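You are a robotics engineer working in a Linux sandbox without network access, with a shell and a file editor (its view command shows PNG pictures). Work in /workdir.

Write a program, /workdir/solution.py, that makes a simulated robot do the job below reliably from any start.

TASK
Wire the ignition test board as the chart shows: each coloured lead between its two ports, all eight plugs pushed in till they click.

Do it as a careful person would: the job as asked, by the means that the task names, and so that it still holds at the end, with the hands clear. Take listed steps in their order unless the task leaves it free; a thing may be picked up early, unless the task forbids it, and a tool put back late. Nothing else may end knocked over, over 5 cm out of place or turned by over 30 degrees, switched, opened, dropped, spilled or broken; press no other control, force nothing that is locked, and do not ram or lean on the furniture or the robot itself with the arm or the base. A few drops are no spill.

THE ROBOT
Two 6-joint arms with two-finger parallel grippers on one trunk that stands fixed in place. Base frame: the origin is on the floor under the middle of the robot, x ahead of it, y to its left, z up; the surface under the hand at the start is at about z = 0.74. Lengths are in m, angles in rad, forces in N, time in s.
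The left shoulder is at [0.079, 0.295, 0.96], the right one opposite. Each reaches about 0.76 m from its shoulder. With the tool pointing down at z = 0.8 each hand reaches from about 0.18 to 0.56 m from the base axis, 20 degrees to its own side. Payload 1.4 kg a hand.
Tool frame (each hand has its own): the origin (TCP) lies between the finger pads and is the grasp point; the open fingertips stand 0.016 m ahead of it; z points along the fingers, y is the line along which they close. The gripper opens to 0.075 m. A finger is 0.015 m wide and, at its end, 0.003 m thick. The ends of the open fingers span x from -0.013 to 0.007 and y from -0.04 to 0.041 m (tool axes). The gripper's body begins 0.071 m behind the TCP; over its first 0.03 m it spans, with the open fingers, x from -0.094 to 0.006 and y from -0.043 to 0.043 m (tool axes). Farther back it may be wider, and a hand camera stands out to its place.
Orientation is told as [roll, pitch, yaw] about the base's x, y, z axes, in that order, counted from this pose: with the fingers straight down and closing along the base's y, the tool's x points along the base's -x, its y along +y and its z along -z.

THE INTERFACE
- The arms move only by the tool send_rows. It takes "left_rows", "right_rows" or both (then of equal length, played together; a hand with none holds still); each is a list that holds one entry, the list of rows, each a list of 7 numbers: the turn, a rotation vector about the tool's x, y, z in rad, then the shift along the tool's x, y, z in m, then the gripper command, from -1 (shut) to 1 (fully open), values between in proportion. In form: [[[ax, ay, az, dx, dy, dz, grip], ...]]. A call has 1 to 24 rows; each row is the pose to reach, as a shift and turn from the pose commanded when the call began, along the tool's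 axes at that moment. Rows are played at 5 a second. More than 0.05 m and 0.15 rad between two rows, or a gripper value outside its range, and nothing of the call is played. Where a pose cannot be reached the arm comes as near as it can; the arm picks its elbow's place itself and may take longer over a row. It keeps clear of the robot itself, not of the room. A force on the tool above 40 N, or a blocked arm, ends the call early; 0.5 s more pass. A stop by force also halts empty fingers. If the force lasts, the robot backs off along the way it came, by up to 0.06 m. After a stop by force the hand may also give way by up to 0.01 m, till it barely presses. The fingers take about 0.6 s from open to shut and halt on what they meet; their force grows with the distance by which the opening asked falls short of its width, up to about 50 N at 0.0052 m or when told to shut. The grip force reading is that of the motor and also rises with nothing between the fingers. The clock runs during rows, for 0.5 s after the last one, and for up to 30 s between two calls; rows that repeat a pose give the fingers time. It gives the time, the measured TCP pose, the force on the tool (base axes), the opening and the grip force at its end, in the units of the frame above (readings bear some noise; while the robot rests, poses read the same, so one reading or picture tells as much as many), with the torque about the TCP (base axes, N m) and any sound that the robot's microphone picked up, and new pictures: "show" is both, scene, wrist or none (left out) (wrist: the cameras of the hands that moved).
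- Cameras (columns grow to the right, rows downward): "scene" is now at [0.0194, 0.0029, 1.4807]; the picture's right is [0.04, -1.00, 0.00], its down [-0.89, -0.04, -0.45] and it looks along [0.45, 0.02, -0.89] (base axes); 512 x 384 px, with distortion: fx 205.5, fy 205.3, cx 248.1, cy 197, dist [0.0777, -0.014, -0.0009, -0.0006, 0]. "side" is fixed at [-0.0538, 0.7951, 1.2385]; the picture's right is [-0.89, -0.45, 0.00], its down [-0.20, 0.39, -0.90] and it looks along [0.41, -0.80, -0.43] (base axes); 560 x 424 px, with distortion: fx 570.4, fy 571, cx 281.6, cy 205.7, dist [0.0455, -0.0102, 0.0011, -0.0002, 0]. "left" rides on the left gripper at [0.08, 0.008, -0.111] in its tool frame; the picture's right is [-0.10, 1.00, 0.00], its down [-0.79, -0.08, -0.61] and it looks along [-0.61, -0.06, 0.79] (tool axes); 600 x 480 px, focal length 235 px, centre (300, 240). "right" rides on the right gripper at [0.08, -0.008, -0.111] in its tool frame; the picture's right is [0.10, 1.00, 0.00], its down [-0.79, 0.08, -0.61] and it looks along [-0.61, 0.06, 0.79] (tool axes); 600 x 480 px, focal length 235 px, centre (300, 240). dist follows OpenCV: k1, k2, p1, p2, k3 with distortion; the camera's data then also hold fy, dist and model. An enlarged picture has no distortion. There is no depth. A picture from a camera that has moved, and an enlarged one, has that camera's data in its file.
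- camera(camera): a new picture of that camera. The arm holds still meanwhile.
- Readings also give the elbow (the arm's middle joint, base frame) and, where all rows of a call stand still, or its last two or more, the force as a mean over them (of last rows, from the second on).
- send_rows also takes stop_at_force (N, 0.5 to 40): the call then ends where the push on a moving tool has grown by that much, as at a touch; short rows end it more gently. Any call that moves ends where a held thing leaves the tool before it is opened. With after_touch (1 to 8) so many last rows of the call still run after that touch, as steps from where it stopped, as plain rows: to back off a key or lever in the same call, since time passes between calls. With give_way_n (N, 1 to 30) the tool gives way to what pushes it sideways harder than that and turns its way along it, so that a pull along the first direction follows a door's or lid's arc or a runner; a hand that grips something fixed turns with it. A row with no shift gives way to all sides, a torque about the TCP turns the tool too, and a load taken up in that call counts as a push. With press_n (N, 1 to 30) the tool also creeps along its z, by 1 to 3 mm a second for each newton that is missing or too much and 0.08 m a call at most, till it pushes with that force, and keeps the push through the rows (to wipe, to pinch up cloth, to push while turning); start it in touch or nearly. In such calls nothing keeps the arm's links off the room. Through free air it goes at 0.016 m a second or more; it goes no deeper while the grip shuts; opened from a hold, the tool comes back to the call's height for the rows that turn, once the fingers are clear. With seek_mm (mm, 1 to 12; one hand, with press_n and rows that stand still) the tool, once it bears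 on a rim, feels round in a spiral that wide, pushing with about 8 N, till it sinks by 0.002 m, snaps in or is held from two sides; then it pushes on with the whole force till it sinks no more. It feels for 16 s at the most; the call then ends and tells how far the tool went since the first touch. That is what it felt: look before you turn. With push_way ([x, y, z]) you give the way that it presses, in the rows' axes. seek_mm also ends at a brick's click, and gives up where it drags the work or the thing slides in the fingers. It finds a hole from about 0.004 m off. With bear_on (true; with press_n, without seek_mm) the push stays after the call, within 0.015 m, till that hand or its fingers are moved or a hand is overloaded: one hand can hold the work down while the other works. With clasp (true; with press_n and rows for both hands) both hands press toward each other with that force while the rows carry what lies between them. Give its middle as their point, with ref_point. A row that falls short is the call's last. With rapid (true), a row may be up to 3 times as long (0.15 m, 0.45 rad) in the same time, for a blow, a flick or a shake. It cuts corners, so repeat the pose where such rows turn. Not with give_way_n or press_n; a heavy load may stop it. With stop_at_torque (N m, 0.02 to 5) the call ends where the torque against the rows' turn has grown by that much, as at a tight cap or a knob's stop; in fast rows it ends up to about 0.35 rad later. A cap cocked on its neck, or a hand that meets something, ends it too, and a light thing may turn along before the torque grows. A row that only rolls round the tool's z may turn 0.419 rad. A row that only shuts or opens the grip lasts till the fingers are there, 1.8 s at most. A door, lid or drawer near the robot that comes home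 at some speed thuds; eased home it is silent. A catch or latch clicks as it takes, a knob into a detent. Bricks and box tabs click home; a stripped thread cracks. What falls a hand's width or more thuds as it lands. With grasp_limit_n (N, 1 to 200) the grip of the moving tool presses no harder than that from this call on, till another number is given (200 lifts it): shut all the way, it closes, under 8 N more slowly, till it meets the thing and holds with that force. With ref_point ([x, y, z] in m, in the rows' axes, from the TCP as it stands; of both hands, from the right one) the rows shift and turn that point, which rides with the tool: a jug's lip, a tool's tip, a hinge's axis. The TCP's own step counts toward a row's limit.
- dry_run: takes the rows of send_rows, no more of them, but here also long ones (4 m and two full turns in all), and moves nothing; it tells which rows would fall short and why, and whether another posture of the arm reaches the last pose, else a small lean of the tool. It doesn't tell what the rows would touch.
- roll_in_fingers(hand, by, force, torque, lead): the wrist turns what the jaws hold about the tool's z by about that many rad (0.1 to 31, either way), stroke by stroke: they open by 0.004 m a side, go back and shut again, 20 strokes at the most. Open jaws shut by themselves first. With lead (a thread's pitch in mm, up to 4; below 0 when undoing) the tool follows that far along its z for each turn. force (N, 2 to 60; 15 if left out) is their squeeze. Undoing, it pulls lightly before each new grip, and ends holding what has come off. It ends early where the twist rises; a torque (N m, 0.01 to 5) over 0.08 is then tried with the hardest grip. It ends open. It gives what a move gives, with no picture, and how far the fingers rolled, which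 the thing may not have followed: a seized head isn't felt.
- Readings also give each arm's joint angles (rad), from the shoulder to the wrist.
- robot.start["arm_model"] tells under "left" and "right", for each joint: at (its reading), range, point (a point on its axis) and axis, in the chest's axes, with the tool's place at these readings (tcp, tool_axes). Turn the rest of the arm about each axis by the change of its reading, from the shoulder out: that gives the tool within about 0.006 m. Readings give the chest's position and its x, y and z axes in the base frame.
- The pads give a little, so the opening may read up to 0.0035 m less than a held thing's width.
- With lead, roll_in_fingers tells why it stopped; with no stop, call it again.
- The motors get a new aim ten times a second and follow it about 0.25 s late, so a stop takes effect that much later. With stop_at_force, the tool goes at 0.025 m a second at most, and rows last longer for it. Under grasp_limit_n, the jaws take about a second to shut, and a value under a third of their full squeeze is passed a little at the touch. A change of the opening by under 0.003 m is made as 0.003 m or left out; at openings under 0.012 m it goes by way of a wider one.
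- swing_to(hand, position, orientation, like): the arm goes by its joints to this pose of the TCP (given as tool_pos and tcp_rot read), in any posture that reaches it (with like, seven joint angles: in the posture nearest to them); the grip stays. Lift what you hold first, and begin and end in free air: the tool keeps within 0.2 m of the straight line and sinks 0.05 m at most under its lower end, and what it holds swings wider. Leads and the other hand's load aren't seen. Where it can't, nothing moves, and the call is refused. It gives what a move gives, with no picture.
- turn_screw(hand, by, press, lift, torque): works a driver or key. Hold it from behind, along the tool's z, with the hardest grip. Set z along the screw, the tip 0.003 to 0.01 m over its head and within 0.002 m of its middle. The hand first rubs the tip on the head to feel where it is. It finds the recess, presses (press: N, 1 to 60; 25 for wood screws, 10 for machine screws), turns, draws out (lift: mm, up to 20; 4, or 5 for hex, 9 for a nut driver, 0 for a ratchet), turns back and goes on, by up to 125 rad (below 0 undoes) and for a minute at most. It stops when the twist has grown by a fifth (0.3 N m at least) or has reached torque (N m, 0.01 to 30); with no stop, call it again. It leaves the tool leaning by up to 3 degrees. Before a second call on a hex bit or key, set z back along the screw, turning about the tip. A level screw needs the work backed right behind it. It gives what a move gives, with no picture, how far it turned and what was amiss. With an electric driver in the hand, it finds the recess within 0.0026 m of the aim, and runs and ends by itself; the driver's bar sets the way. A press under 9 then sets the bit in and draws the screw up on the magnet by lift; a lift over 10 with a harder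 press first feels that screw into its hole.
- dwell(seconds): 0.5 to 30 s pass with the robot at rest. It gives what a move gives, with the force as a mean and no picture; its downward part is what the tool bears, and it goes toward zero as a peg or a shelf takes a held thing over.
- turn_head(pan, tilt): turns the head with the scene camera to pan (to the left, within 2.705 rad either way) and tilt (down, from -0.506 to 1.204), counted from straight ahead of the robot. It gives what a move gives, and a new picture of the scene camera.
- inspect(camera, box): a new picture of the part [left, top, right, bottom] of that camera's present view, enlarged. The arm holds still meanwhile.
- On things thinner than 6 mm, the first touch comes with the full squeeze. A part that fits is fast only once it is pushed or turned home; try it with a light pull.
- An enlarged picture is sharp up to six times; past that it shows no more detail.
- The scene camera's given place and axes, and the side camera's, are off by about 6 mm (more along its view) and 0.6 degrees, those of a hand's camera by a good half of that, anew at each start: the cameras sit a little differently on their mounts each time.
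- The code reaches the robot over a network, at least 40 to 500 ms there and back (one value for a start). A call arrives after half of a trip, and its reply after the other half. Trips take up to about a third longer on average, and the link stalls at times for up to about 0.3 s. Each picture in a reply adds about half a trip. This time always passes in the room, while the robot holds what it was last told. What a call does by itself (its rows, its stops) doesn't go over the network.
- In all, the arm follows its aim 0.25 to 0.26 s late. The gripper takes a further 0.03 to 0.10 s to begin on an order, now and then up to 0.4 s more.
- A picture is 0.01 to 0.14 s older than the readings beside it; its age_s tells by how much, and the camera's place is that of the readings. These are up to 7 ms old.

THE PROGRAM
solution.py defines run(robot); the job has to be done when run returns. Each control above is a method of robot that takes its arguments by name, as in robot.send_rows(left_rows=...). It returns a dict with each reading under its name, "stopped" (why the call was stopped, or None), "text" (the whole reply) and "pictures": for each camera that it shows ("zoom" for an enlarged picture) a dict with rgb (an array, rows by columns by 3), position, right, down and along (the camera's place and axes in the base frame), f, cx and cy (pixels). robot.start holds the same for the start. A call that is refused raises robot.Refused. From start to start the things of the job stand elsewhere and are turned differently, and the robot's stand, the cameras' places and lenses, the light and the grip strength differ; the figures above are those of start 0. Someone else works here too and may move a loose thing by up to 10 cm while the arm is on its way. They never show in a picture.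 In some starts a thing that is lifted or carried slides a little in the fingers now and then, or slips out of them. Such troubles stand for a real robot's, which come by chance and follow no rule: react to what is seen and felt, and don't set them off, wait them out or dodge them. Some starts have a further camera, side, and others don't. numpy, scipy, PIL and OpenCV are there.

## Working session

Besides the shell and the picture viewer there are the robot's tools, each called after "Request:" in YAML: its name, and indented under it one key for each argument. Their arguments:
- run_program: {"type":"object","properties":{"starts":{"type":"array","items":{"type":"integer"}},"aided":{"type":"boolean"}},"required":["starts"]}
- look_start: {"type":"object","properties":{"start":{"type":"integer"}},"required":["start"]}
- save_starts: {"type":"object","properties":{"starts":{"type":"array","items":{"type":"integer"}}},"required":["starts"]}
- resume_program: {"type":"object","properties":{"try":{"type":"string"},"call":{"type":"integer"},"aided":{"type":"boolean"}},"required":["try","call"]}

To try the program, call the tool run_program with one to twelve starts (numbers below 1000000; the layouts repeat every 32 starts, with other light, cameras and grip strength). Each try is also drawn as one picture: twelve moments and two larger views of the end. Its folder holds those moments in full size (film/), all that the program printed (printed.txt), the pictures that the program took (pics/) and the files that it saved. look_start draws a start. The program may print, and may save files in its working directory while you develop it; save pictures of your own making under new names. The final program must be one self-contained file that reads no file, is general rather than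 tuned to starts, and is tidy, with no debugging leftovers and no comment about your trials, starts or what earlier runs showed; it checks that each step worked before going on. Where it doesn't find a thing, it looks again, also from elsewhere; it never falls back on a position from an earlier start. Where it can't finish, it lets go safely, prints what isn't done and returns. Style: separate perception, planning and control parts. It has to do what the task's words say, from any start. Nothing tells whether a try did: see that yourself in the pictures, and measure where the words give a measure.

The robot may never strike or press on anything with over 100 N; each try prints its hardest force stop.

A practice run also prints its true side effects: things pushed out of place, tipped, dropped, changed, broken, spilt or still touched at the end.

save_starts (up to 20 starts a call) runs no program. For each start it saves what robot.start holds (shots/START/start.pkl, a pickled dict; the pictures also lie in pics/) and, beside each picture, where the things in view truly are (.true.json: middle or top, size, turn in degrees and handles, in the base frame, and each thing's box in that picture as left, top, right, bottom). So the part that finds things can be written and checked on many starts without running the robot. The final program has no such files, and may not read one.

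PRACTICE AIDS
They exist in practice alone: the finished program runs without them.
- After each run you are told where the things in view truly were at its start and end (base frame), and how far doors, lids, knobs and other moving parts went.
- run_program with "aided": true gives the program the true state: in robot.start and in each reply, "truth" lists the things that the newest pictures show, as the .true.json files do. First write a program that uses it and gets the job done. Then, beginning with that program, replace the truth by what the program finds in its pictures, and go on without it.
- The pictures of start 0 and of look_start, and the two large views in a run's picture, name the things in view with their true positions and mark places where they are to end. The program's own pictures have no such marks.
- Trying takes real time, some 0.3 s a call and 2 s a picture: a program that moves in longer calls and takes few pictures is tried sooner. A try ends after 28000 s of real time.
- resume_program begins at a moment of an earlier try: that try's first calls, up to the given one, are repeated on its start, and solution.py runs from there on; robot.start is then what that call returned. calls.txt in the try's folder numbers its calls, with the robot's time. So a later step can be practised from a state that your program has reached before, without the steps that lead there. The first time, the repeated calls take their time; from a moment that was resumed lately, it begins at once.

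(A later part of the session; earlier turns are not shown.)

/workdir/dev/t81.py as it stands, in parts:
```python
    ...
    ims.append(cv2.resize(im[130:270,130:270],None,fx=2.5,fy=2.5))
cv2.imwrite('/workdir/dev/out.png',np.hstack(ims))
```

Request:
run_program:
  starts: [320,321,322,323,324,325,326,327,328,329,330,331]

```text
start 320: the program ran to its end; ended at 503 s after 359 calls; force stops 0; side effects: none; picture: runs/048_start320/film.png
truly, at the start (base frame, m): red lead middle [0.265, 0.031, 0.742]; red bullet plug middle [0.245, 0.229, 0.746], turned 7.0 degrees; red bullet plug middle [0.285, -0.167, 0.746], turned -174.0 degrees; white lead middle [0.289, 0.057, 0.743]; white bullet plug middle [0.285, 0.216, 0.746], turned 178.0 degrees; white bullet plug middle [0.311, -0.1, 0.746], turned 13.0 degrees; yellow lead middle [0.316, 0.042, 0.742]; yellow bullet plug middle [0.312, 0.242, 0.746], turned 155.0 degrees; yellow bullet plug middle [0.321, -0.156, 0.746], turned 180.0 degrees; green lead middle [0.344, 0.08, 0.742]; green bullet plug middle [0.346, 0.239, 0.746], turned 0.0 degrees; green bullet plug middle [0.341, -0.078, 0.746], turned 13.0 degrees; thrust washer middle [0.282, 0.4, 0.748], turned 90.0 degrees; case dowel middle [0.34, 0.4, 0.754], turned 90.0 degrees; countershaft middle [0.45, 0.395, 0.795], turned 90.0 degrees; shift drum middle [0.4, 0.445, 0.791], turned 90.0 degrees
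truly, at the end (base frame, m): red lead middle [0.453, 0.192, 0.884]; red bullet plug middle [0.433, 0.103, 0.786], turned -22.0 degrees; white lead middle [0.451, 0.163, 0.869]; white bullet plug middle [0.433, 0.212, 0.786], turned 166.0 degrees; white bullet plug middle [0.433, 0.141, 0.786], turned -46.0 degrees; yellow lead middle [0.459, -0.054, 0.879]; yellow bullet plug middle [0.433, 0.027, 0.786], turned -136.0 degrees; yellow bullet plug middle [0.433, -0.157, 0.786], turned 40.0 degrees; green lead middle [0.45, -0.041, 0.873]; green bullet plug middle [0.433, -0.011, 0.786], turned -144.0 degrees; green bullet plug middle [0.433, -0.08, 0.786], turned 15.0 degrees; shift drum middle [0.4, 0.445, 0.791], turned 90.0 degrees; countershaft middle [0.45, 0.395, 0.795], turned 90.0 degrees; main shaft middle [0.5, 0.445, 0.803], turned 90.0 degrees; case dowel middle [0.34, 0.45, 0.754], turned 90.0 degrees; blue work t-shirt middle [0.419, -0.357, 0.783], its own corners (two of the hem, then the upper outer ends) [[0.535, -0.391, 0.742], [0.465, -0.249, 0.742], [0.414, -0.279, 0.749], [0.443, -0.399, 0.741]], the middle of its top edge [0.351, -0.253, 0.745], 12% lying open
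All eight plugs have clicked into their ports.

start 321: the program ran to its end; ended at 508 s after 369 calls; force stops 0; side effects: none; picture: runs/048_start321/film.png
truly, at the start (base frame, m): red lead middle [0.332, 0.042, 0.742]; red bullet plug middle [0.334, 0.241, 0.746], turned 8.0 degrees; red bullet plug middle [0.33, -0.157, 0.746], turned 179.0 degrees; white lead middle [0.383, -0.002, 0.742]; white bullet plug middle [0.374, 0.157, 0.746], turned -178.0 degrees; white bullet plug middle [0.393, -0.161, 0.746], turned 11.0 degrees; yellow lead middle [0.411, -0.03, 0.742]; yellow bullet plug middle [0.407, 0.169, 0.746], turned 179.0 degrees; yellow bullet plug middle [0.416, -0.229, 0.746], turned 162.0 degrees; green lead middle [0.457, 0.07, 0.742]; green bullet plug middle [0.461, 0.229, 0.746], turned 0.0 degrees; green bullet plug middle [0.453, -0.089, 0.746], turned 10.0 degrees; thrust washer middle [0.382, 0.35, 0.748], turned 90.0 degrees; case dowel middle [0.44, 0.35, 0.754], turned 90.0 degrees; thrust washer middle [0.382, 0.4, 0.748], turned 90.0 degrees; case dowel middle [0.44, 0.4, 0.754], turned 90.0 degrees
truly, at the end (base frame, m): red lead middle [0.546, 0.139, 0.885]; red bullet plug middle [0.533, 0.238, 0.786], turned 173.0 degrees; red bullet plug middle [0.533, 0.053, 0.786], turned -75.0 degrees; white lead middle [0.542, 0.122, 0.874]; white bullet plug middle [0.533, 0.162, 0.786], turned 178.0 degrees; white bullet plug middle [0.533, 0.091, 0.786], turned -27.0 degrees; yellow lead middle [0.551, -0.107, 0.882]; yellow bullet plug middle [0.533, -0.023, 0.786], turned -103.0 degrees; yellow bullet plug middle [0.533, -0.207, 0.786], turned 0.0 degrees; green lead middle [0.544, -0.094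, 0.875]; green bullet plug middle [0.533, -0.061, 0.786], turned -149.0 degrees; green bullet plug middle [0.533, -0.13, 0.786], turned 18.0 degrees; shift drum middle [0.5, 0.395, 0.791], turned 90.0 degrees; thrust washer middle [0.382, 0.4, 0.748], turned 90.0 degrees; case dowel middle [0.44, 0.4, 0.754], turned 90.0 degrees; blue work t-shirt middle [0.519, -0.407, 0.783], its own corners (two of the hem, then the upper outer ends) [[0.635, -0.441, 0.742], [0.565, -0.299, 0.742], [0.514, -0.329, 0.749], [0.543, -0.449, 0.741]], the middle of its top edge [0.451, -0.303, 0.745], 12% lying open
All eight plugs have clicked into their ports.

start 322: the program ran to its end; ended at 595 s after 378 calls; force stops 0; side effects: none; picture: runs/048_start322/film.png
truly, at the start (base frame, m): red lead middle [0.363, 0.132, 0.742]; red bullet plug middle [0.39, 0.329, 0.746], turned -5.0 degrees; red bullet plug middle [0.336, -0.065, 0.746], turned 170.0 degrees; white lead middle [0.356, 0.011, 0.747]; white bullet plug middle [0.324, 0.167, 0.746], turned -170.0 degrees; white bullet plug middle [0.392, -0.143, 0.746], turned 19.0 degrees; yellow lead middle [0.407, 0.104, 0.744]; yellow bullet plug middle [0.427, 0.302, 0.746], turned 177.0 degrees; yellow bullet plug middle [0.347, -0.082, 0.746], turned -18.0 degrees; green lead middle [0.446, -0.021, 0.742]; green bullet plug middle [0.453, 0.138, 0.746], turned -1.0 degrees; green bullet plug middle [0.439, -0.18, 0.746], turned 9.0 degrees; thrust washer middle [0.382, 0.4, 0.748], turned 90.0 degrees; case dowel middle [0.44, 0.4, 0.754], turned 90.0 degrees; countershaft middle [0.55, 0.395, 0.795], turned 90.0 degrees; thrust washer middle [0.382, 0.45, 0.748], turned 90.0 degrees
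truly, at the end (base frame, m): red lead middle [0.544, 0.189, 0.885]; red bullet plug middle [0.533, 0.288, 0.786], turned 174.0 degrees; red bullet plug middle [0.533, 0.103, 0.786], turned -70.0 degrees; white lead middle [0.539, 0.171, 0.873]; white bullet plug middle [0.533, 0.212, 0.786], turned -68.0 degrees; white bullet plug middle [0.533, 0.141, 0.786], turned -109.0 degrees; yellow lead middle [0.55, -0.056, 0.882]; yellow bullet plug middle [0.533, 0.027, 0.786], turned -88.0 degrees; yellow bullet plug middle [0.533, -0.157, 0.786], turned 17.0 degrees; green lead middle [0.544, -0.036, 0.873]; green bullet plug middle [0.533, -0.011, 0.786], turned -103.0 degrees; green bullet plug middle [0.533, -0.08, 0.786], turned 22.0 degrees; shift drum middle [0.5, 0.445, 0.791], turned 90.0 degrees; thrust washer middle [0.382, 0.45, 0.748], turned 90.0 degrees; case dowel middle [0.44, 0.45, 0.754], turned 90.0 degrees; thrust washer middle [0.382, 0.4, 0.748], turned 90.0 degrees
All eight plugs have clicked into their ports.

start 323: the program ran to its end; ended at 473 s after 353 calls; force stops 0; side effects: none; picture: runs/048_start323/film.png
truly, at the start (base frame, m): red lead middle [0.241, 0.077, 0.742]; red bullet plug middle [0.244, 0.276, 0.746], turned 7.0 degrees; red bullet plug middle [0.237, -0.122, 0.746], turned 178.0 degrees; white lead middle [0.284, -0.036, 0.742]; white bullet plug middle [0.279, 0.123, 0.746], turned -180.0 degrees; white bullet plug middle [0.289, -0.195, 0.746], turned 9.0 degrees; yellow lead middle [0.328, 0.003, 0.742]; yellow bullet plug middle [0.329, 0.202, 0.746], turned 177.0 degrees; yellow bullet plug middle [0.327, -0.196, 0.746], turned 161.0 degrees; green lead middle [0.36, 0.035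, 0.742]; green bullet plug middle [0.366, 0.194, 0.746], turned -1.0 degrees; green bullet plug middle [0.354, -0.124, 0.746], turned 10.0 degrees; countershaft middle [0.45, 0.345, 0.795], turned 90.0 degrees; case dowel middle [0.34, 0.35, 0.754], turned 90.0 degrees; shift drum middle [0.4, 0.395, 0.791], turned 90.0 degrees; thrust washer middle [0.282, 0.35, 0.748], turned 90.0 degrees
truly, at the end (base frame, m): red lead middle [0.454, 0.139, 0.883]; red bullet plug middle [0.433, 0.238, 0.786], turned 143.0 degrees; red bullet plug middle [0.433, 0.053, 0.786], turned -10.0 degrees; white lead middle [0.445, 0.115, 0.873]; white bullet plug middle [0.433, 0.162, 0.786], turned 143.0 degrees; white bullet plug middle [0.433, 0.091, 0.786], turned -33.0 degrees; yellow lead middle [0.451, -0.11, 0.884]; yellow bullet plug middle [0.433, -0.023, 0.786], turned -176.0 degrees; yellow bullet plug middle [0.433, -0.207, 0.786], turned 39.0 degrees; green lead middle [0.445, -0.095, 0.875]; green bullet plug middle [0.433, -0.061, 0.786], turned 179.0 degrees; green bullet plug middle [0.433, -0.13, 0.786], turned 15.0 degrees; shift drum middle [0.4, 0.395, 0.791], turned 90.0 degrees; blue work t-shirt middle [0.418, -0.407, 0.783], its own corners (two of the hem, then the upper outer ends) [[0.535, -0.441, 0.742], [0.465, -0.3, 0.742], [0.414, -0.329, 0.749], [0.443, -0.449, 0.741]], the middle of its top edge [0.351, -0.303, 0.745], 12% lying open; case dowel middle [0.34, 0.4, 0.754], turned 90.0 degrees; countershaft middle [0.45, 0.345, 0.795], turned 90.0 degrees
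All eight plugs have clicked into their ports.

start 324: the program ran to its end; ended at 531 s after 461 calls; force stops 0; side effects: none; picture: runs/048_start324/film.png
truly, at the start (base frame, m): red lead middle [0.332, -0.077, 0.742]; red bullet plug middle [0.335, 0.122, 0.746], turned 8.0 degrees; red bullet plug middle [0.329, -0.276, 0.746], turned 178.0 degrees; white lead middle [0.389, 0.016, 0.742]; white bullet plug middle [0.371, 0.174, 0.746], turned -175.0 degrees; white bullet plug middle [0.405, -0.142, 0.746], turned 180.0 degrees; yellow lead middle [0.424, -0.015, 0.742]; yellow bullet plug middle [0.445, 0.183, 0.746], turned 169.0 degrees; yellow bullet plug middle [0.401, -0.213, 0.746], turned 170.0 degrees; green lead middle [0.447, -0.048, 0.742]; green bullet plug middle [0.452, 0.111, 0.746], turned 0.0 degrees; green bullet plug middle [0.442, -0.207, 0.746], turned 13.0 degrees; thrust washer middle [0.382, 0.3, 0.748], turned 90.0 degrees; case dowel middle [0.44, 0.3, 0.754], turned 90.0 degrees; thrust washer middle [0.382, 0.35, 0.748], turned 90.0 degrees; case dowel middle [0.44, 0.35, 0.754], turned 90.0 degrees
truly, at the end (base frame, m): red lead middle [0.545, 0.089, 0.885]; red bullet plug middle [0.533, 0.188, 0.786], turned -178.0 degrees; red bullet plug middle [0.533, 0.003, 0.786], turned -75.0 degrees; white lead middle [0.544, 0.067, 0.872]; white bullet plug middle [0.533, 0.112, 0.786], turned 176.0 degrees; white bullet plug middle [0.533, 0.041, 0.786], turned -78.0 degrees; yellow lead middle [0.55, -0.156, 0.882]; yellow bullet plug middle [0.533, -0.073, 0.786], turned -100.0 degrees; yellow bullet plug middle [0.533, -0.257, 0.786], turned 6.0 degrees; green lead middle [0.546, -0.136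, 0.873]; green bullet plug middle [0.533, -0.111, 0.786], turned -115.0 degrees; green bullet plug middle [0.533, -0.18, 0.786], turned 19.0 degrees; blue work t-shirt middle [0.518, -0.457, 0.783], its own corners (two of the hem, then the upper outer ends) [[0.635, -0.491, 0.742], [0.565, -0.35, 0.742], [0.514, -0.379, 0.749], [0.543, -0.499, 0.741]], the middle of its top edge [0.451, -0.353, 0.745], 12% lying open; shift drum middle [0.5, 0.345, 0.791], turned 90.0 degrees; thrust washer middle [0.382, 0.35, 0.748], turned 90.0 degrees; purple marked gear middle [0.37, 0.56, 0.748], turned 90.0 degrees
All eight plugs have clicked into their ports.

start 325: the program ran to its end; ended at 532 s after 338 calls; force stops 0; side effects: none; picture: runs/048_start325/film.png
truly, at the start (base frame, m): red lead middle [0.294, 0.104, 0.742]; red bullet plug middle [0.3, 0.303, 0.746], turned 7.0 degrees; red bullet plug middle [0.288, -0.095, 0.746], turned 178.0 degrees; white lead middle [0.338, 0.021, 0.742]; white bullet plug middle [0.335, 0.18, 0.746], turned 180.0 degrees; white bullet plug middle [0.341, -0.138, 0.746], turned 9.0 degrees; yellow lead middle [0.377, 0.059, 0.742]; yellow bullet plug middle [0.377, 0.259, 0.746], turned 178.0 degrees; yellow bullet plug middle [0.378, -0.139, 0.746], turned 160.0 degrees; green lead middle [0.408, 0.111, 0.742]; green bullet plug middle [0.416, 0.269, 0.746], turned -1.0 degrees; green bullet plug middle [0.401, -0.048, 0.746], turned 9.0 degrees; case dowel middle [0.39, 0.4, 0.754], turned 90.0 degrees; thrust washer middle [0.332, 0.4, 0.748], turned 90.0 degrees; countershaft middle [0.5, 0.395, 0.795], turned 90.0 degrees; blue work t-shirt middle [0.469, -0.357, 0.783], its own corners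 (two of the hem, then the upper outer ends) [[0.585, -0.391, 0.742], [0.515, -0.249, 0.742], [0.464, -0.279, 0.749], [0.493, -0.399, 0.741]], the middle of its top edge [0.401, -0.253, 0.745], 12% lying open
truly, at the end (base frame, m): red lead middle [0.49, 0.194, 0.886]; red bullet plug middle [0.483, 0.288, 0.786], turned 176.0 degrees; red bullet plug middle [0.483, 0.103, 0.786], turned -61.0 degrees; white lead middle [0.491, 0.169, 0.873]; white bullet plug middle [0.483, 0.212, 0.786], turned -176.0 degrees; white bullet plug middle [0.483, 0.141, 0.786], turned -68.0 degrees; yellow lead middle [0.502, -0.065, 0.884]; yellow bullet plug middle [0.483, 0.027, 0.786], turned 169.0 degrees; yellow bullet plug middle [0.483, -0.157, 0.786], turned 2.0 degrees; green lead middle [0.488, -0.041, 0.875]; green bullet plug middle [0.483, -0.011, 0.786], turned -102.0 degrees; green bullet plug middle [0.483, -0.08, 0.786], turned 26.0 degrees; shift drum middle [0.45, 0.445, 0.791], turned 90.0 degrees; case dowel middle [0.39, 0.45, 0.754], turned 90.0 degrees; countershaft middle [0.5, 0.395, 0.795], turned 90.0 degrees; thrust washer middle [0.332, 0.45, 0.748], turned 90.0 degrees
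All eight plugs have clicked into their ports.

start 326: the program ran to its end; ended at 608 s after 445 calls; force stops 0; side effects: none; picture: runs/048_start326/film.png
truly, at the start (base frame, m): red lead middle [0.324, 0.007, 0.742]; red bullet plug middle [0.343, 0.206, 0.746], turned 1.0 degrees; red bullet plug middle [0.306, -0.191, 0.746], turned 174.0 degrees; white lead middle [0.331, -0.098, 0.743]; white bullet plug middle [0.314, 0.059, 0.746], turned -172.0 degrees; white bullet plug middle [0.324, -0.257, 0.746], turned -4.0 degrees; yellow lead middle [0.371, -0.072, 0.742]; yellow bullet plug middle [0.348, 0.125, 0.746], turned 18.0 degrees; yellow bullet plug middle [0.36, -0.27, 0.746], turned 124.0 degrees; green lead middle [0.381, -0.027, 0.744]; green bullet plug middle [0.392, 0.131, 0.746], turned 173.0 degrees; green bullet plug middle [0.355, -0.183, 0.746], turned -9.0 degrees; thrust washer middle [0.332, 0.3, 0.748], turned 90.0 degrees; case dowel middle [0.39, 0.3, 0.754], turned 90.0 degrees; countershaft middle [0.5, 0.295, 0.795], turned 90.0 degrees; shift drum middle [0.45, 0.345, 0.791], turned 90.0 degrees
truly, at the end (base frame, m): red lead middle [0.491, 0.088, 0.886]; red bullet plug middle [0.483, 0.188, 0.786], turned 158.0 degrees; red bullet plug middle [0.483, 0.003, 0.786], turned -79.0 degrees; white lead middle [0.49, 0.065, 0.872]; white bullet plug middle [0.483, 0.112, 0.786], turned -172.0 degrees; white bullet plug middle [0.483, 0.041, 0.786], turned -121.0 degrees; yellow lead middle [0.499, -0.164, 0.884]; yellow bullet plug middle [0.483, -0.073, 0.786], turned -145.0 degrees; yellow bullet plug middle [0.483, -0.257, 0.786], turned 6.0 degrees; green lead middle [0.499, -0.144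, 0.873]; green bullet plug middle [0.483, -0.111, 0.786], turned -146.0 degrees; green bullet plug middle [0.483, -0.18, 0.786], turned -23.0 degrees; blue work t-shirt middle [0.468, -0.457, 0.783], its own corners (two of the hem, then the upper outer ends) [[0.585, -0.491, 0.742], [0.515, -0.35, 0.742], [0.464, -0.379, 0.749], [0.493, -0.499, 0.741]], the middle of its top edge [0.401, -0.353, 0.745], 12% lying open; shift drum middle [0.45, 0.345, 0.791], turned 90.0 degrees; purple marked gear middle [0.32, 0.56, 0.748], turned 90.0 degrees; case dowel middle [0.39, 0.35, 0.754], turned 90.0 degrees
All eight plugs have clicked into their ports.

start 327: the program ran to its end; ended at 446 s after 316 calls; force stops 0; side effects: none; picture: runs/048_start327/film.png
truly, at the start (base frame, m): red lead middle [0.276, 0.105, 0.742]; red bullet plug middle [0.278, 0.304, 0.746], turned 174.0 degrees; red bullet plug middle [0.274, -0.094, 0.746], turned 178.0 degrees; white lead middle [0.309, 0.061, 0.743]; white bullet plug middle [0.288, 0.219, 0.746], turned -173.0 degrees; white bullet plug middle [0.335, -0.095, 0.746], turned 10.0 degrees; yellow lead middle [0.359, 0.081, 0.742]; yellow bullet plug middle [0.337, 0.279, 0.746], turned -175.0 degrees; yellow bullet plug middle [0.369, -0.117, 0.746], turned 106.0 degrees; green lead middle [0.408, 0.01, 0.742]; green bullet plug middle [0.411, 0.169, 0.746], turned 0.0 degrees; green bullet plug middle [0.405, -0.149, 0.746], turned 11.0 degrees; thrust washer middle [0.332, 0.4, 0.748], turned 90.0 degrees; case dowel middle [0.39, 0.4, 0.754], turned 90.0 degrees; countershaft middle [0.5, 0.395, 0.795], turned 90.0 degrees; shift drum middle [0.45, 0.445, 0.791], turned 90.0 degrees
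truly, at the end (base frame, m): red lead middle [0.491, 0.191, 0.886]; red bullet plug middle [0.483, 0.288, 0.786], turned 175.0 degrees; red bullet plug middle [0.483, 0.103, 0.786], turned -82.0 degrees; white lead middle [0.49, 0.17, 0.874]; white bullet plug middle [0.483, 0.212, 0.786], turned -157.0 degrees; white bullet plug middle [0.483, 0.141, 0.786], turned -67.0 degrees; yellow lead middle [0.51, -0.054, 0.874]; yellow bullet plug middle [0.483, 0.027, 0.786], turned -88.0 degrees; yellow bullet plug middle [0.483, -0.157, 0.786], turned -4.0 degrees; green lead middle [0.489, -0.039, 0.875]; green bullet plug middle [0.483, -0.011, 0.786], turned -73.0 degrees; green bullet plug middle [0.483, -0.08, 0.786], turned 14.0 degrees; shift drum middle [0.45, 0.445, 0.791], turned 90.0 degrees; thrust washer middle [0.332, 0.45, 0.748], turned 90.0 degrees; blue work t-shirt middle [0.469, -0.357, 0.783], its own corners (two of the hem, then the upper outer ends) [[0.585, -0.391, 0.742], [0.515, -0.249, 0.742], [0.464, -0.279, 0.749], [0.493, -0.399, 0.741]], the middle of its top edge [0.401, -0.253, 0.745], 12% lying open; case dowel middle [0.39, 0.4, 0.754], turned 90.0 degrees
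All eight plugs have clicked into their ports.

start 328: the program ran to its end; ended at 639 s after 478 calls; force stops 0; side effects: none; picture: runs/048_start328/film.png
truly, at the start (base frame, m): red lead middle [0.238, 0.089, 0.743]; red bullet plug middle [0.272, 0.285, 0.746], turned 169.0 degrees; red bullet plug middle [0.226, -0.108, 0.746], turned 5.0 degrees; white lead middle [0.242, 0.067, 0.746]; white bullet plug middle [0.22, 0.223, 0.746], turned -167.0 degrees; white bullet plug middle [0.24, -0.091, 0.746], turned -3.0 degrees; yellow lead middle [0.283, 0.042, 0.742]; yellow bullet plug middle [0.291, 0.241, 0.746], turned 172.0 degrees; yellow bullet plug middle [0.274, -0.156, 0.746], turned 172.0 degrees; green lead middle [0.334, 0.022, 0.742]; green bullet plug middle [0.338, 0.181, 0.746], turned 0.0 degrees; green bullet plug middle [0.331, -0.137, 0.746], turned 10.0 degrees; countershaft middle [0.45, 0.395, 0.795], turned 90.0 degrees; case dowel middle [0.34, 0.4, 0.754], turned 90.0 degrees; shift drum middle [0.4, 0.445, 0.791], turned 90.0 degrees; thrust washer middle [0.282, 0.4, 0.748], turned 90.0 degrees
truly, at the end (base frame, m): red lead middle [0.455, 0.187, 0.881]; red bullet plug middle [0.433, 0.103, 0.786], turned -101.0 degrees; white lead middle [0.447, 0.165, 0.869]; white bullet plug middle [0.433, 0.212, 0.786], turned -55.0 degrees; white bullet plug middle [0.433, 0.141, 0.786], turned -148.0 degrees; yellow lead middle [0.466, -0.052, 0.873]; yellow bullet plug middle [0.433, 0.027, 0.786], turned -117.0 degrees; yellow bullet plug middle [0.433, -0.157, 0.786], turned 33.0 degrees; green lead middle [0.401, -0.05, 0.859]; green bullet plug middle [0.433, -0.011, 0.786], turned -171.0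 degrees; green bullet plug middle [0.433, -0.08, 0.786], turned 11.0 degrees; shift drum middle [0.4, 0.445, 0.791], turned 90.0 degrees; blue work t-shirt middle [0.419, -0.357, 0.783], its own corners (two of the hem, then the upper outer ends) [[0.535, -0.391, 0.742], [0.465, -0.249, 0.742], [0.414, -0.279, 0.749], [0.443, -0.399, 0.741]], the middle of its top edge [0.351, -0.253, 0.745], 12% lying open; countershaft middle [0.45, 0.395, 0.795], turned 90.0 degrees; case dowel middle [0.34, 0.4, 0.754], turned 90.0 degrees; main shaft middle [0.5, 0.445, 0.803], turned 90.0 degrees
Setback: the pin did not find its hole
All eight plugs have clicked into their ports.

start 329: the program ran to its end; ended at 520 s after 387 calls; force stops 0; side effects: none; picture: runs/048_start329/film.png
truly, at the start (base frame, m): red lead middle [0.336, 0.005, 0.742]; red bullet plug middle [0.326, 0.204, 0.746], turned 11.0 degrees; red bullet plug middle [0.345, -0.194, 0.746], turned -178.0 degrees; white lead middle [0.384, 0.009, 0.744]; white bullet plug middle [0.383, 0.166, 0.746], turned 171.0 degrees; white bullet plug middle [0.423, -0.143, 0.746], turned 27.0 degrees; yellow lead middle [0.398, -0.081, 0.742]; yellow bullet plug middle [0.421, 0.116, 0.746], turned 7.0 degrees; yellow bullet plug middle [0.386, -0.279, 0.746], turned 5.0 degrees; green lead middle [0.452, -0.043, 0.742]; green bullet plug middle [0.456, 0.116, 0.746], turned 0.0 degrees; green bullet plug middle [0.449, -0.202, 0.746], turned 13.0 degrees; thrust washer middle [0.382, 0.3, 0.748], turned 90.0 degrees; case dowel middle [0.44, 0.3, 0.754], turned 90.0 degrees; thrust washer middle [0.382, 0.35, 0.748], turned 90.0 degrees; case dowel middle [0.44, 0.35, 0.754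], turned 90.0 degrees
truly, at the end (base frame, m): red lead middle [0.545, 0.089, 0.885]; red bullet plug middle [0.533, 0.188, 0.786], turned 176.0 degrees; red bullet plug middle [0.533, 0.003, 0.786], turned -77.0 degrees; white lead middle [0.542, 0.065, 0.871]; white bullet plug middle [0.533, 0.112, 0.786], turned -157.0 degrees; white bullet plug middle [0.533, 0.041, 0.786], turned -140.0 degrees; yellow lead middle [0.549, -0.156, 0.882]; yellow bullet plug middle [0.533, -0.073, 0.786], turned -99.0 degrees; yellow bullet plug middle [0.533, -0.257, 0.786], turned 4.0 degrees; green lead middle [0.544, -0.137, 0.874]; green bullet plug middle [0.533, -0.111, 0.786], turned -112.0 degrees; green bullet plug middle [0.533, -0.18, 0.786], turned 5.0 degrees; purple marked gear middle [0.37, 0.56, 0.748], turned 90.0 degrees; thrust washer middle [0.382, 0.35, 0.748], turned 90.0 degrees; shift drum middle [0.5, 0.345, 0.791], turned 90.0 degrees; case dowel middle [0.44, 0.35, 0.754], turned 90.0 degrees
All eight plugs have clicked into their ports.

start 330: the program ran to its end; ended at 728 s after 456 calls; force stops 0; side effects: none; picture: runs/048_start330/film.png
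truly, at the start (base frame, m): red lead middle [0.284, -0.019, 0.742]; red bullet plug middle [0.284, 0.18, 0.746], turned 8.0 degrees; red bullet plug middle [0.283, -0.218, 0.746], turned 179.0 degrees; white lead middle [0.326, -0.029, 0.742]; white bullet plug middle [0.339, 0.129, 0.746], turned 174.0 degrees; white bullet plug middle [0.313, -0.188, 0.746], turned 3.0 degrees; yellow lead middle [0.364, -0.031, 0.742]; yellow bullet plug middle [0.37, 0.168, 0.746], turned 176.0 degrees; yellow bullet plug middle [0.358, -0.229, 0.746], turned 159.0 degrees; green lead middle [0.404, -0.01, 0.742]; green bullet plug middle [0.402, 0.149, 0.746], turned 2.0 degrees; green bullet plug middle [0.406, -0.169, 0.746], turned 12.0 degrees; blue work t-shirt middle [0.468, -0.407, 0.783], its own corners (two of the hem, then the upper outer ends) [[0.585, -0.441, 0.742], [0.515, -0.3, 0.742], [0.464, -0.329, 0.749], [0.493, -0.449, 0.741]], the middle of its top edge [0.401, -0.303, 0.745], 12% lying open; thrust washer middle [0.332, 0.35, 0.748], turned 90.0 degrees; case dowel middle [0.39, 0.35, 0.754], turned 90.0 degrees; thrust washer middle [0.332, 0.4, 0.748], turned 90.0 degrees
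truly, at the end (base frame, m): red lead middle [0.49, 0.138, 0.885]; red bullet plug middle [0.483, 0.238, 0.786], turned -180.0 degrees; red bullet plug middle [0.483, 0.053, 0.786], turned -124.0 degrees; white lead middle [0.489, 0.119, 0.874]; white bullet plug middle [0.483, 0.162, 0.786], turned -178.0 degrees; white bullet plug middle [0.483, 0.091, 0.786], turned -49.0 degrees; yellow lead middle [0.513, -0.105, 0.873]; yellow bullet plug middle [0.483, -0.023, 0.786], turned -103.0 degrees; yellow bullet plug middle [0.483, -0.207, 0.786], turned 0.0 degrees; green lead middle [0.489, -0.091, 0.875]; green bullet plug middle [0.483, -0.061, 0.786], turned -101.0 degrees; green bullet plug middle [0.483, -0.13, 0.786], turned 19.0 degrees; blue work t-shirt middle [0.468, -0.407, 0.783], its own corners (two of the hem, then the upper outer ends) [[0.585, -0.441, 0.742], [0.515, -0.3, 0.742], [0.464, -0.329, 0.749], [0.493, -0.449, 0.741]], the middle of its top edge [0.401, -0.303, 0.745], 12% lying open; shift drum middle [0.45, 0.395, 0.791], turned 90.0 degrees; thrust washer middle [0.332, 0.4, 0.748], turned 90.0 degrees; countershaft middle [0.5, 0.345, 0.795], turned 90.0 degrees
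Setback: the plug did not click
All eight plugs have clicked into their ports.

start 331: the program ran to its end; ended at 425 s after 342 calls; force stops 0; side effects: none; picture: runs/048_start331/film.png
truly, at the start (base frame, m): red lead middle [0.285, 0.042, 0.742]; red bullet plug middle [0.296, 0.241, 0.746], turned 5.0 degrees; red bullet plug middle [0.274, -0.157, 0.746], turned 176.0 degrees; white lead middle [0.343, 0.102, 0.742]; white bullet plug middle [0.343, 0.26, 0.746], turned 178.0 degrees; white bullet plug middle [0.344, -0.057, 0.746], turned 9.0 degrees; yellow lead middle [0.384, 0.021, 0.742]; yellow bullet plug middle [0.375, 0.217, 0.746], turned 175.0 degrees; yellow bullet plug middle [0.427, -0.172, 0.746], turned -171.0 degrees; green lead middle [0.396, 0.018, 0.746]; green bullet plug middle [0.416, 0.175, 0.746], turned 176.0 degrees; green bullet plug middle [0.35, -0.134, 0.746], turned -18.0 degrees; thrust washer middle [0.332, 0.4, 0.748], turned 90.0 degrees; case dowel middle [0.39, 0.4, 0.754], turned 90.0 degrees; countershaft middle [0.5, 0.395, 0.795], turned 90.0 degrees; shift drum middle [0.45, 0.445, 0.791], turned 90.0 degrees
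truly, at the end (base frame, m): red lead middle [0.49, 0.194, 0.886]; red bullet plug middle [0.483, 0.288, 0.786], turned -177.0 degrees; red bullet plug middle [0.483, 0.103, 0.786], turned -79.0 degrees; white lead middle [0.487, 0.172, 0.874]; white bullet plug middle [0.483, 0.212, 0.786], turned -176.0 degrees; white bullet plug middle [0.483, 0.141, 0.786], turned -38.0 degrees; yellow lead middle [0.506, -0.054, 0.879]; yellow bullet plug middle [0.483, 0.027, 0.786], turned -90.0 degrees; yellow bullet plug middle [0.483, -0.157, 0.786], turned 15.0 degrees; green lead middle [0.491, -0.045, 0.875]; green bullet plug middle [0.483, -0.011, 0.786], turned -118.0 degrees; green bullet plug middle [0.483, -0.08, 0.786], turned -55.0 degrees; shift drum middle [0.45, 0.445, 0.791], turned 90.0 degrees; blue work t-shirt middle [0.468, -0.357, 0.783], its own corners (two of the hem, then the upper outer ends) [[0.585, -0.391, 0.742], [0.515, -0.25, 0.742], [0.464, -0.279, 0.749], [0.493, -0.399, 0.741]], the middle of its top edge [0.401, -0.253, 0.745], 12% lying open; thrust washer middle [0.332, 0.45, 0.748], turned 90.0 degrees; countershaft middle [0.5, 0.395, 0.795], turned 90.0 degrees
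All eight plugs have clicked into their ports.
```

```bash
cd /workdir; ls runs/048_start320 runs/048_start320/film; ls runs/048_start320/pics | tail -5; tail -4 runs/048_start320/calls.txt | cut -c1-250; for d in runs/048_*; do echo $d $(grep -c -i "snap" $d/calls.txt) $(grep -c -i -E "thud|left the tool|leant|blocked" $d/calls.txt); done
```

```text
runs/048_start320:
calls.txt
film
film.png
pics
printed.txt
solution.py

runs/048_start320/film:
00_0s.png
01_35s.png
02_53s.png
03_80s.png
04_112s.png
05_137s.png
06_176s.png
07_220s.png
08_280s.png
09_353s.png
10_415s.png
11_503s.png
392_right.png
396_zoom.json
396_zoom.png
397_zoom.json
397_zoom.png
356 498.6 s send_rows
357 502.4 s send_rows
358 502.7 s inspect
359 503.0 s inspect
runs/048_start320 0 0
runs/048_start321 0 0
runs/048_start322 0 0
runs/048_start323 0 0
runs/048_start324 0 0
runs/048_start325 0 0
runs/048_start326 0 0
runs/048_start327 0 0
runs/048_start328 0 0
runs/048_start329 0 0
runs/048_start330 0 0
runs/048_start331 0 0
```

```bash
cd /workdir; python3 - <<'E'
import glob,cv2,numpy as np
ims=[]
for s in (320,328,330,322):
    f=sorted(glob.glob(f'runs/048_start{s}/pics/*_zoom.png'))[-2:]
    row=[cv2.imread(x) for x in f]
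    row=[cv2.resize(i[:int(i.shape[0]*.55)],(760,313),interpolation=cv2.INTER_CUBIC) for i in row]
    cv2.putText(row[0],str(s),(5,300),0,.8,(0,255,255),2); ims.append(np.hstack(row))
cv2.imwrite('dev/out.png',np.vstack(ims))
E
```

```text
(no output)
```

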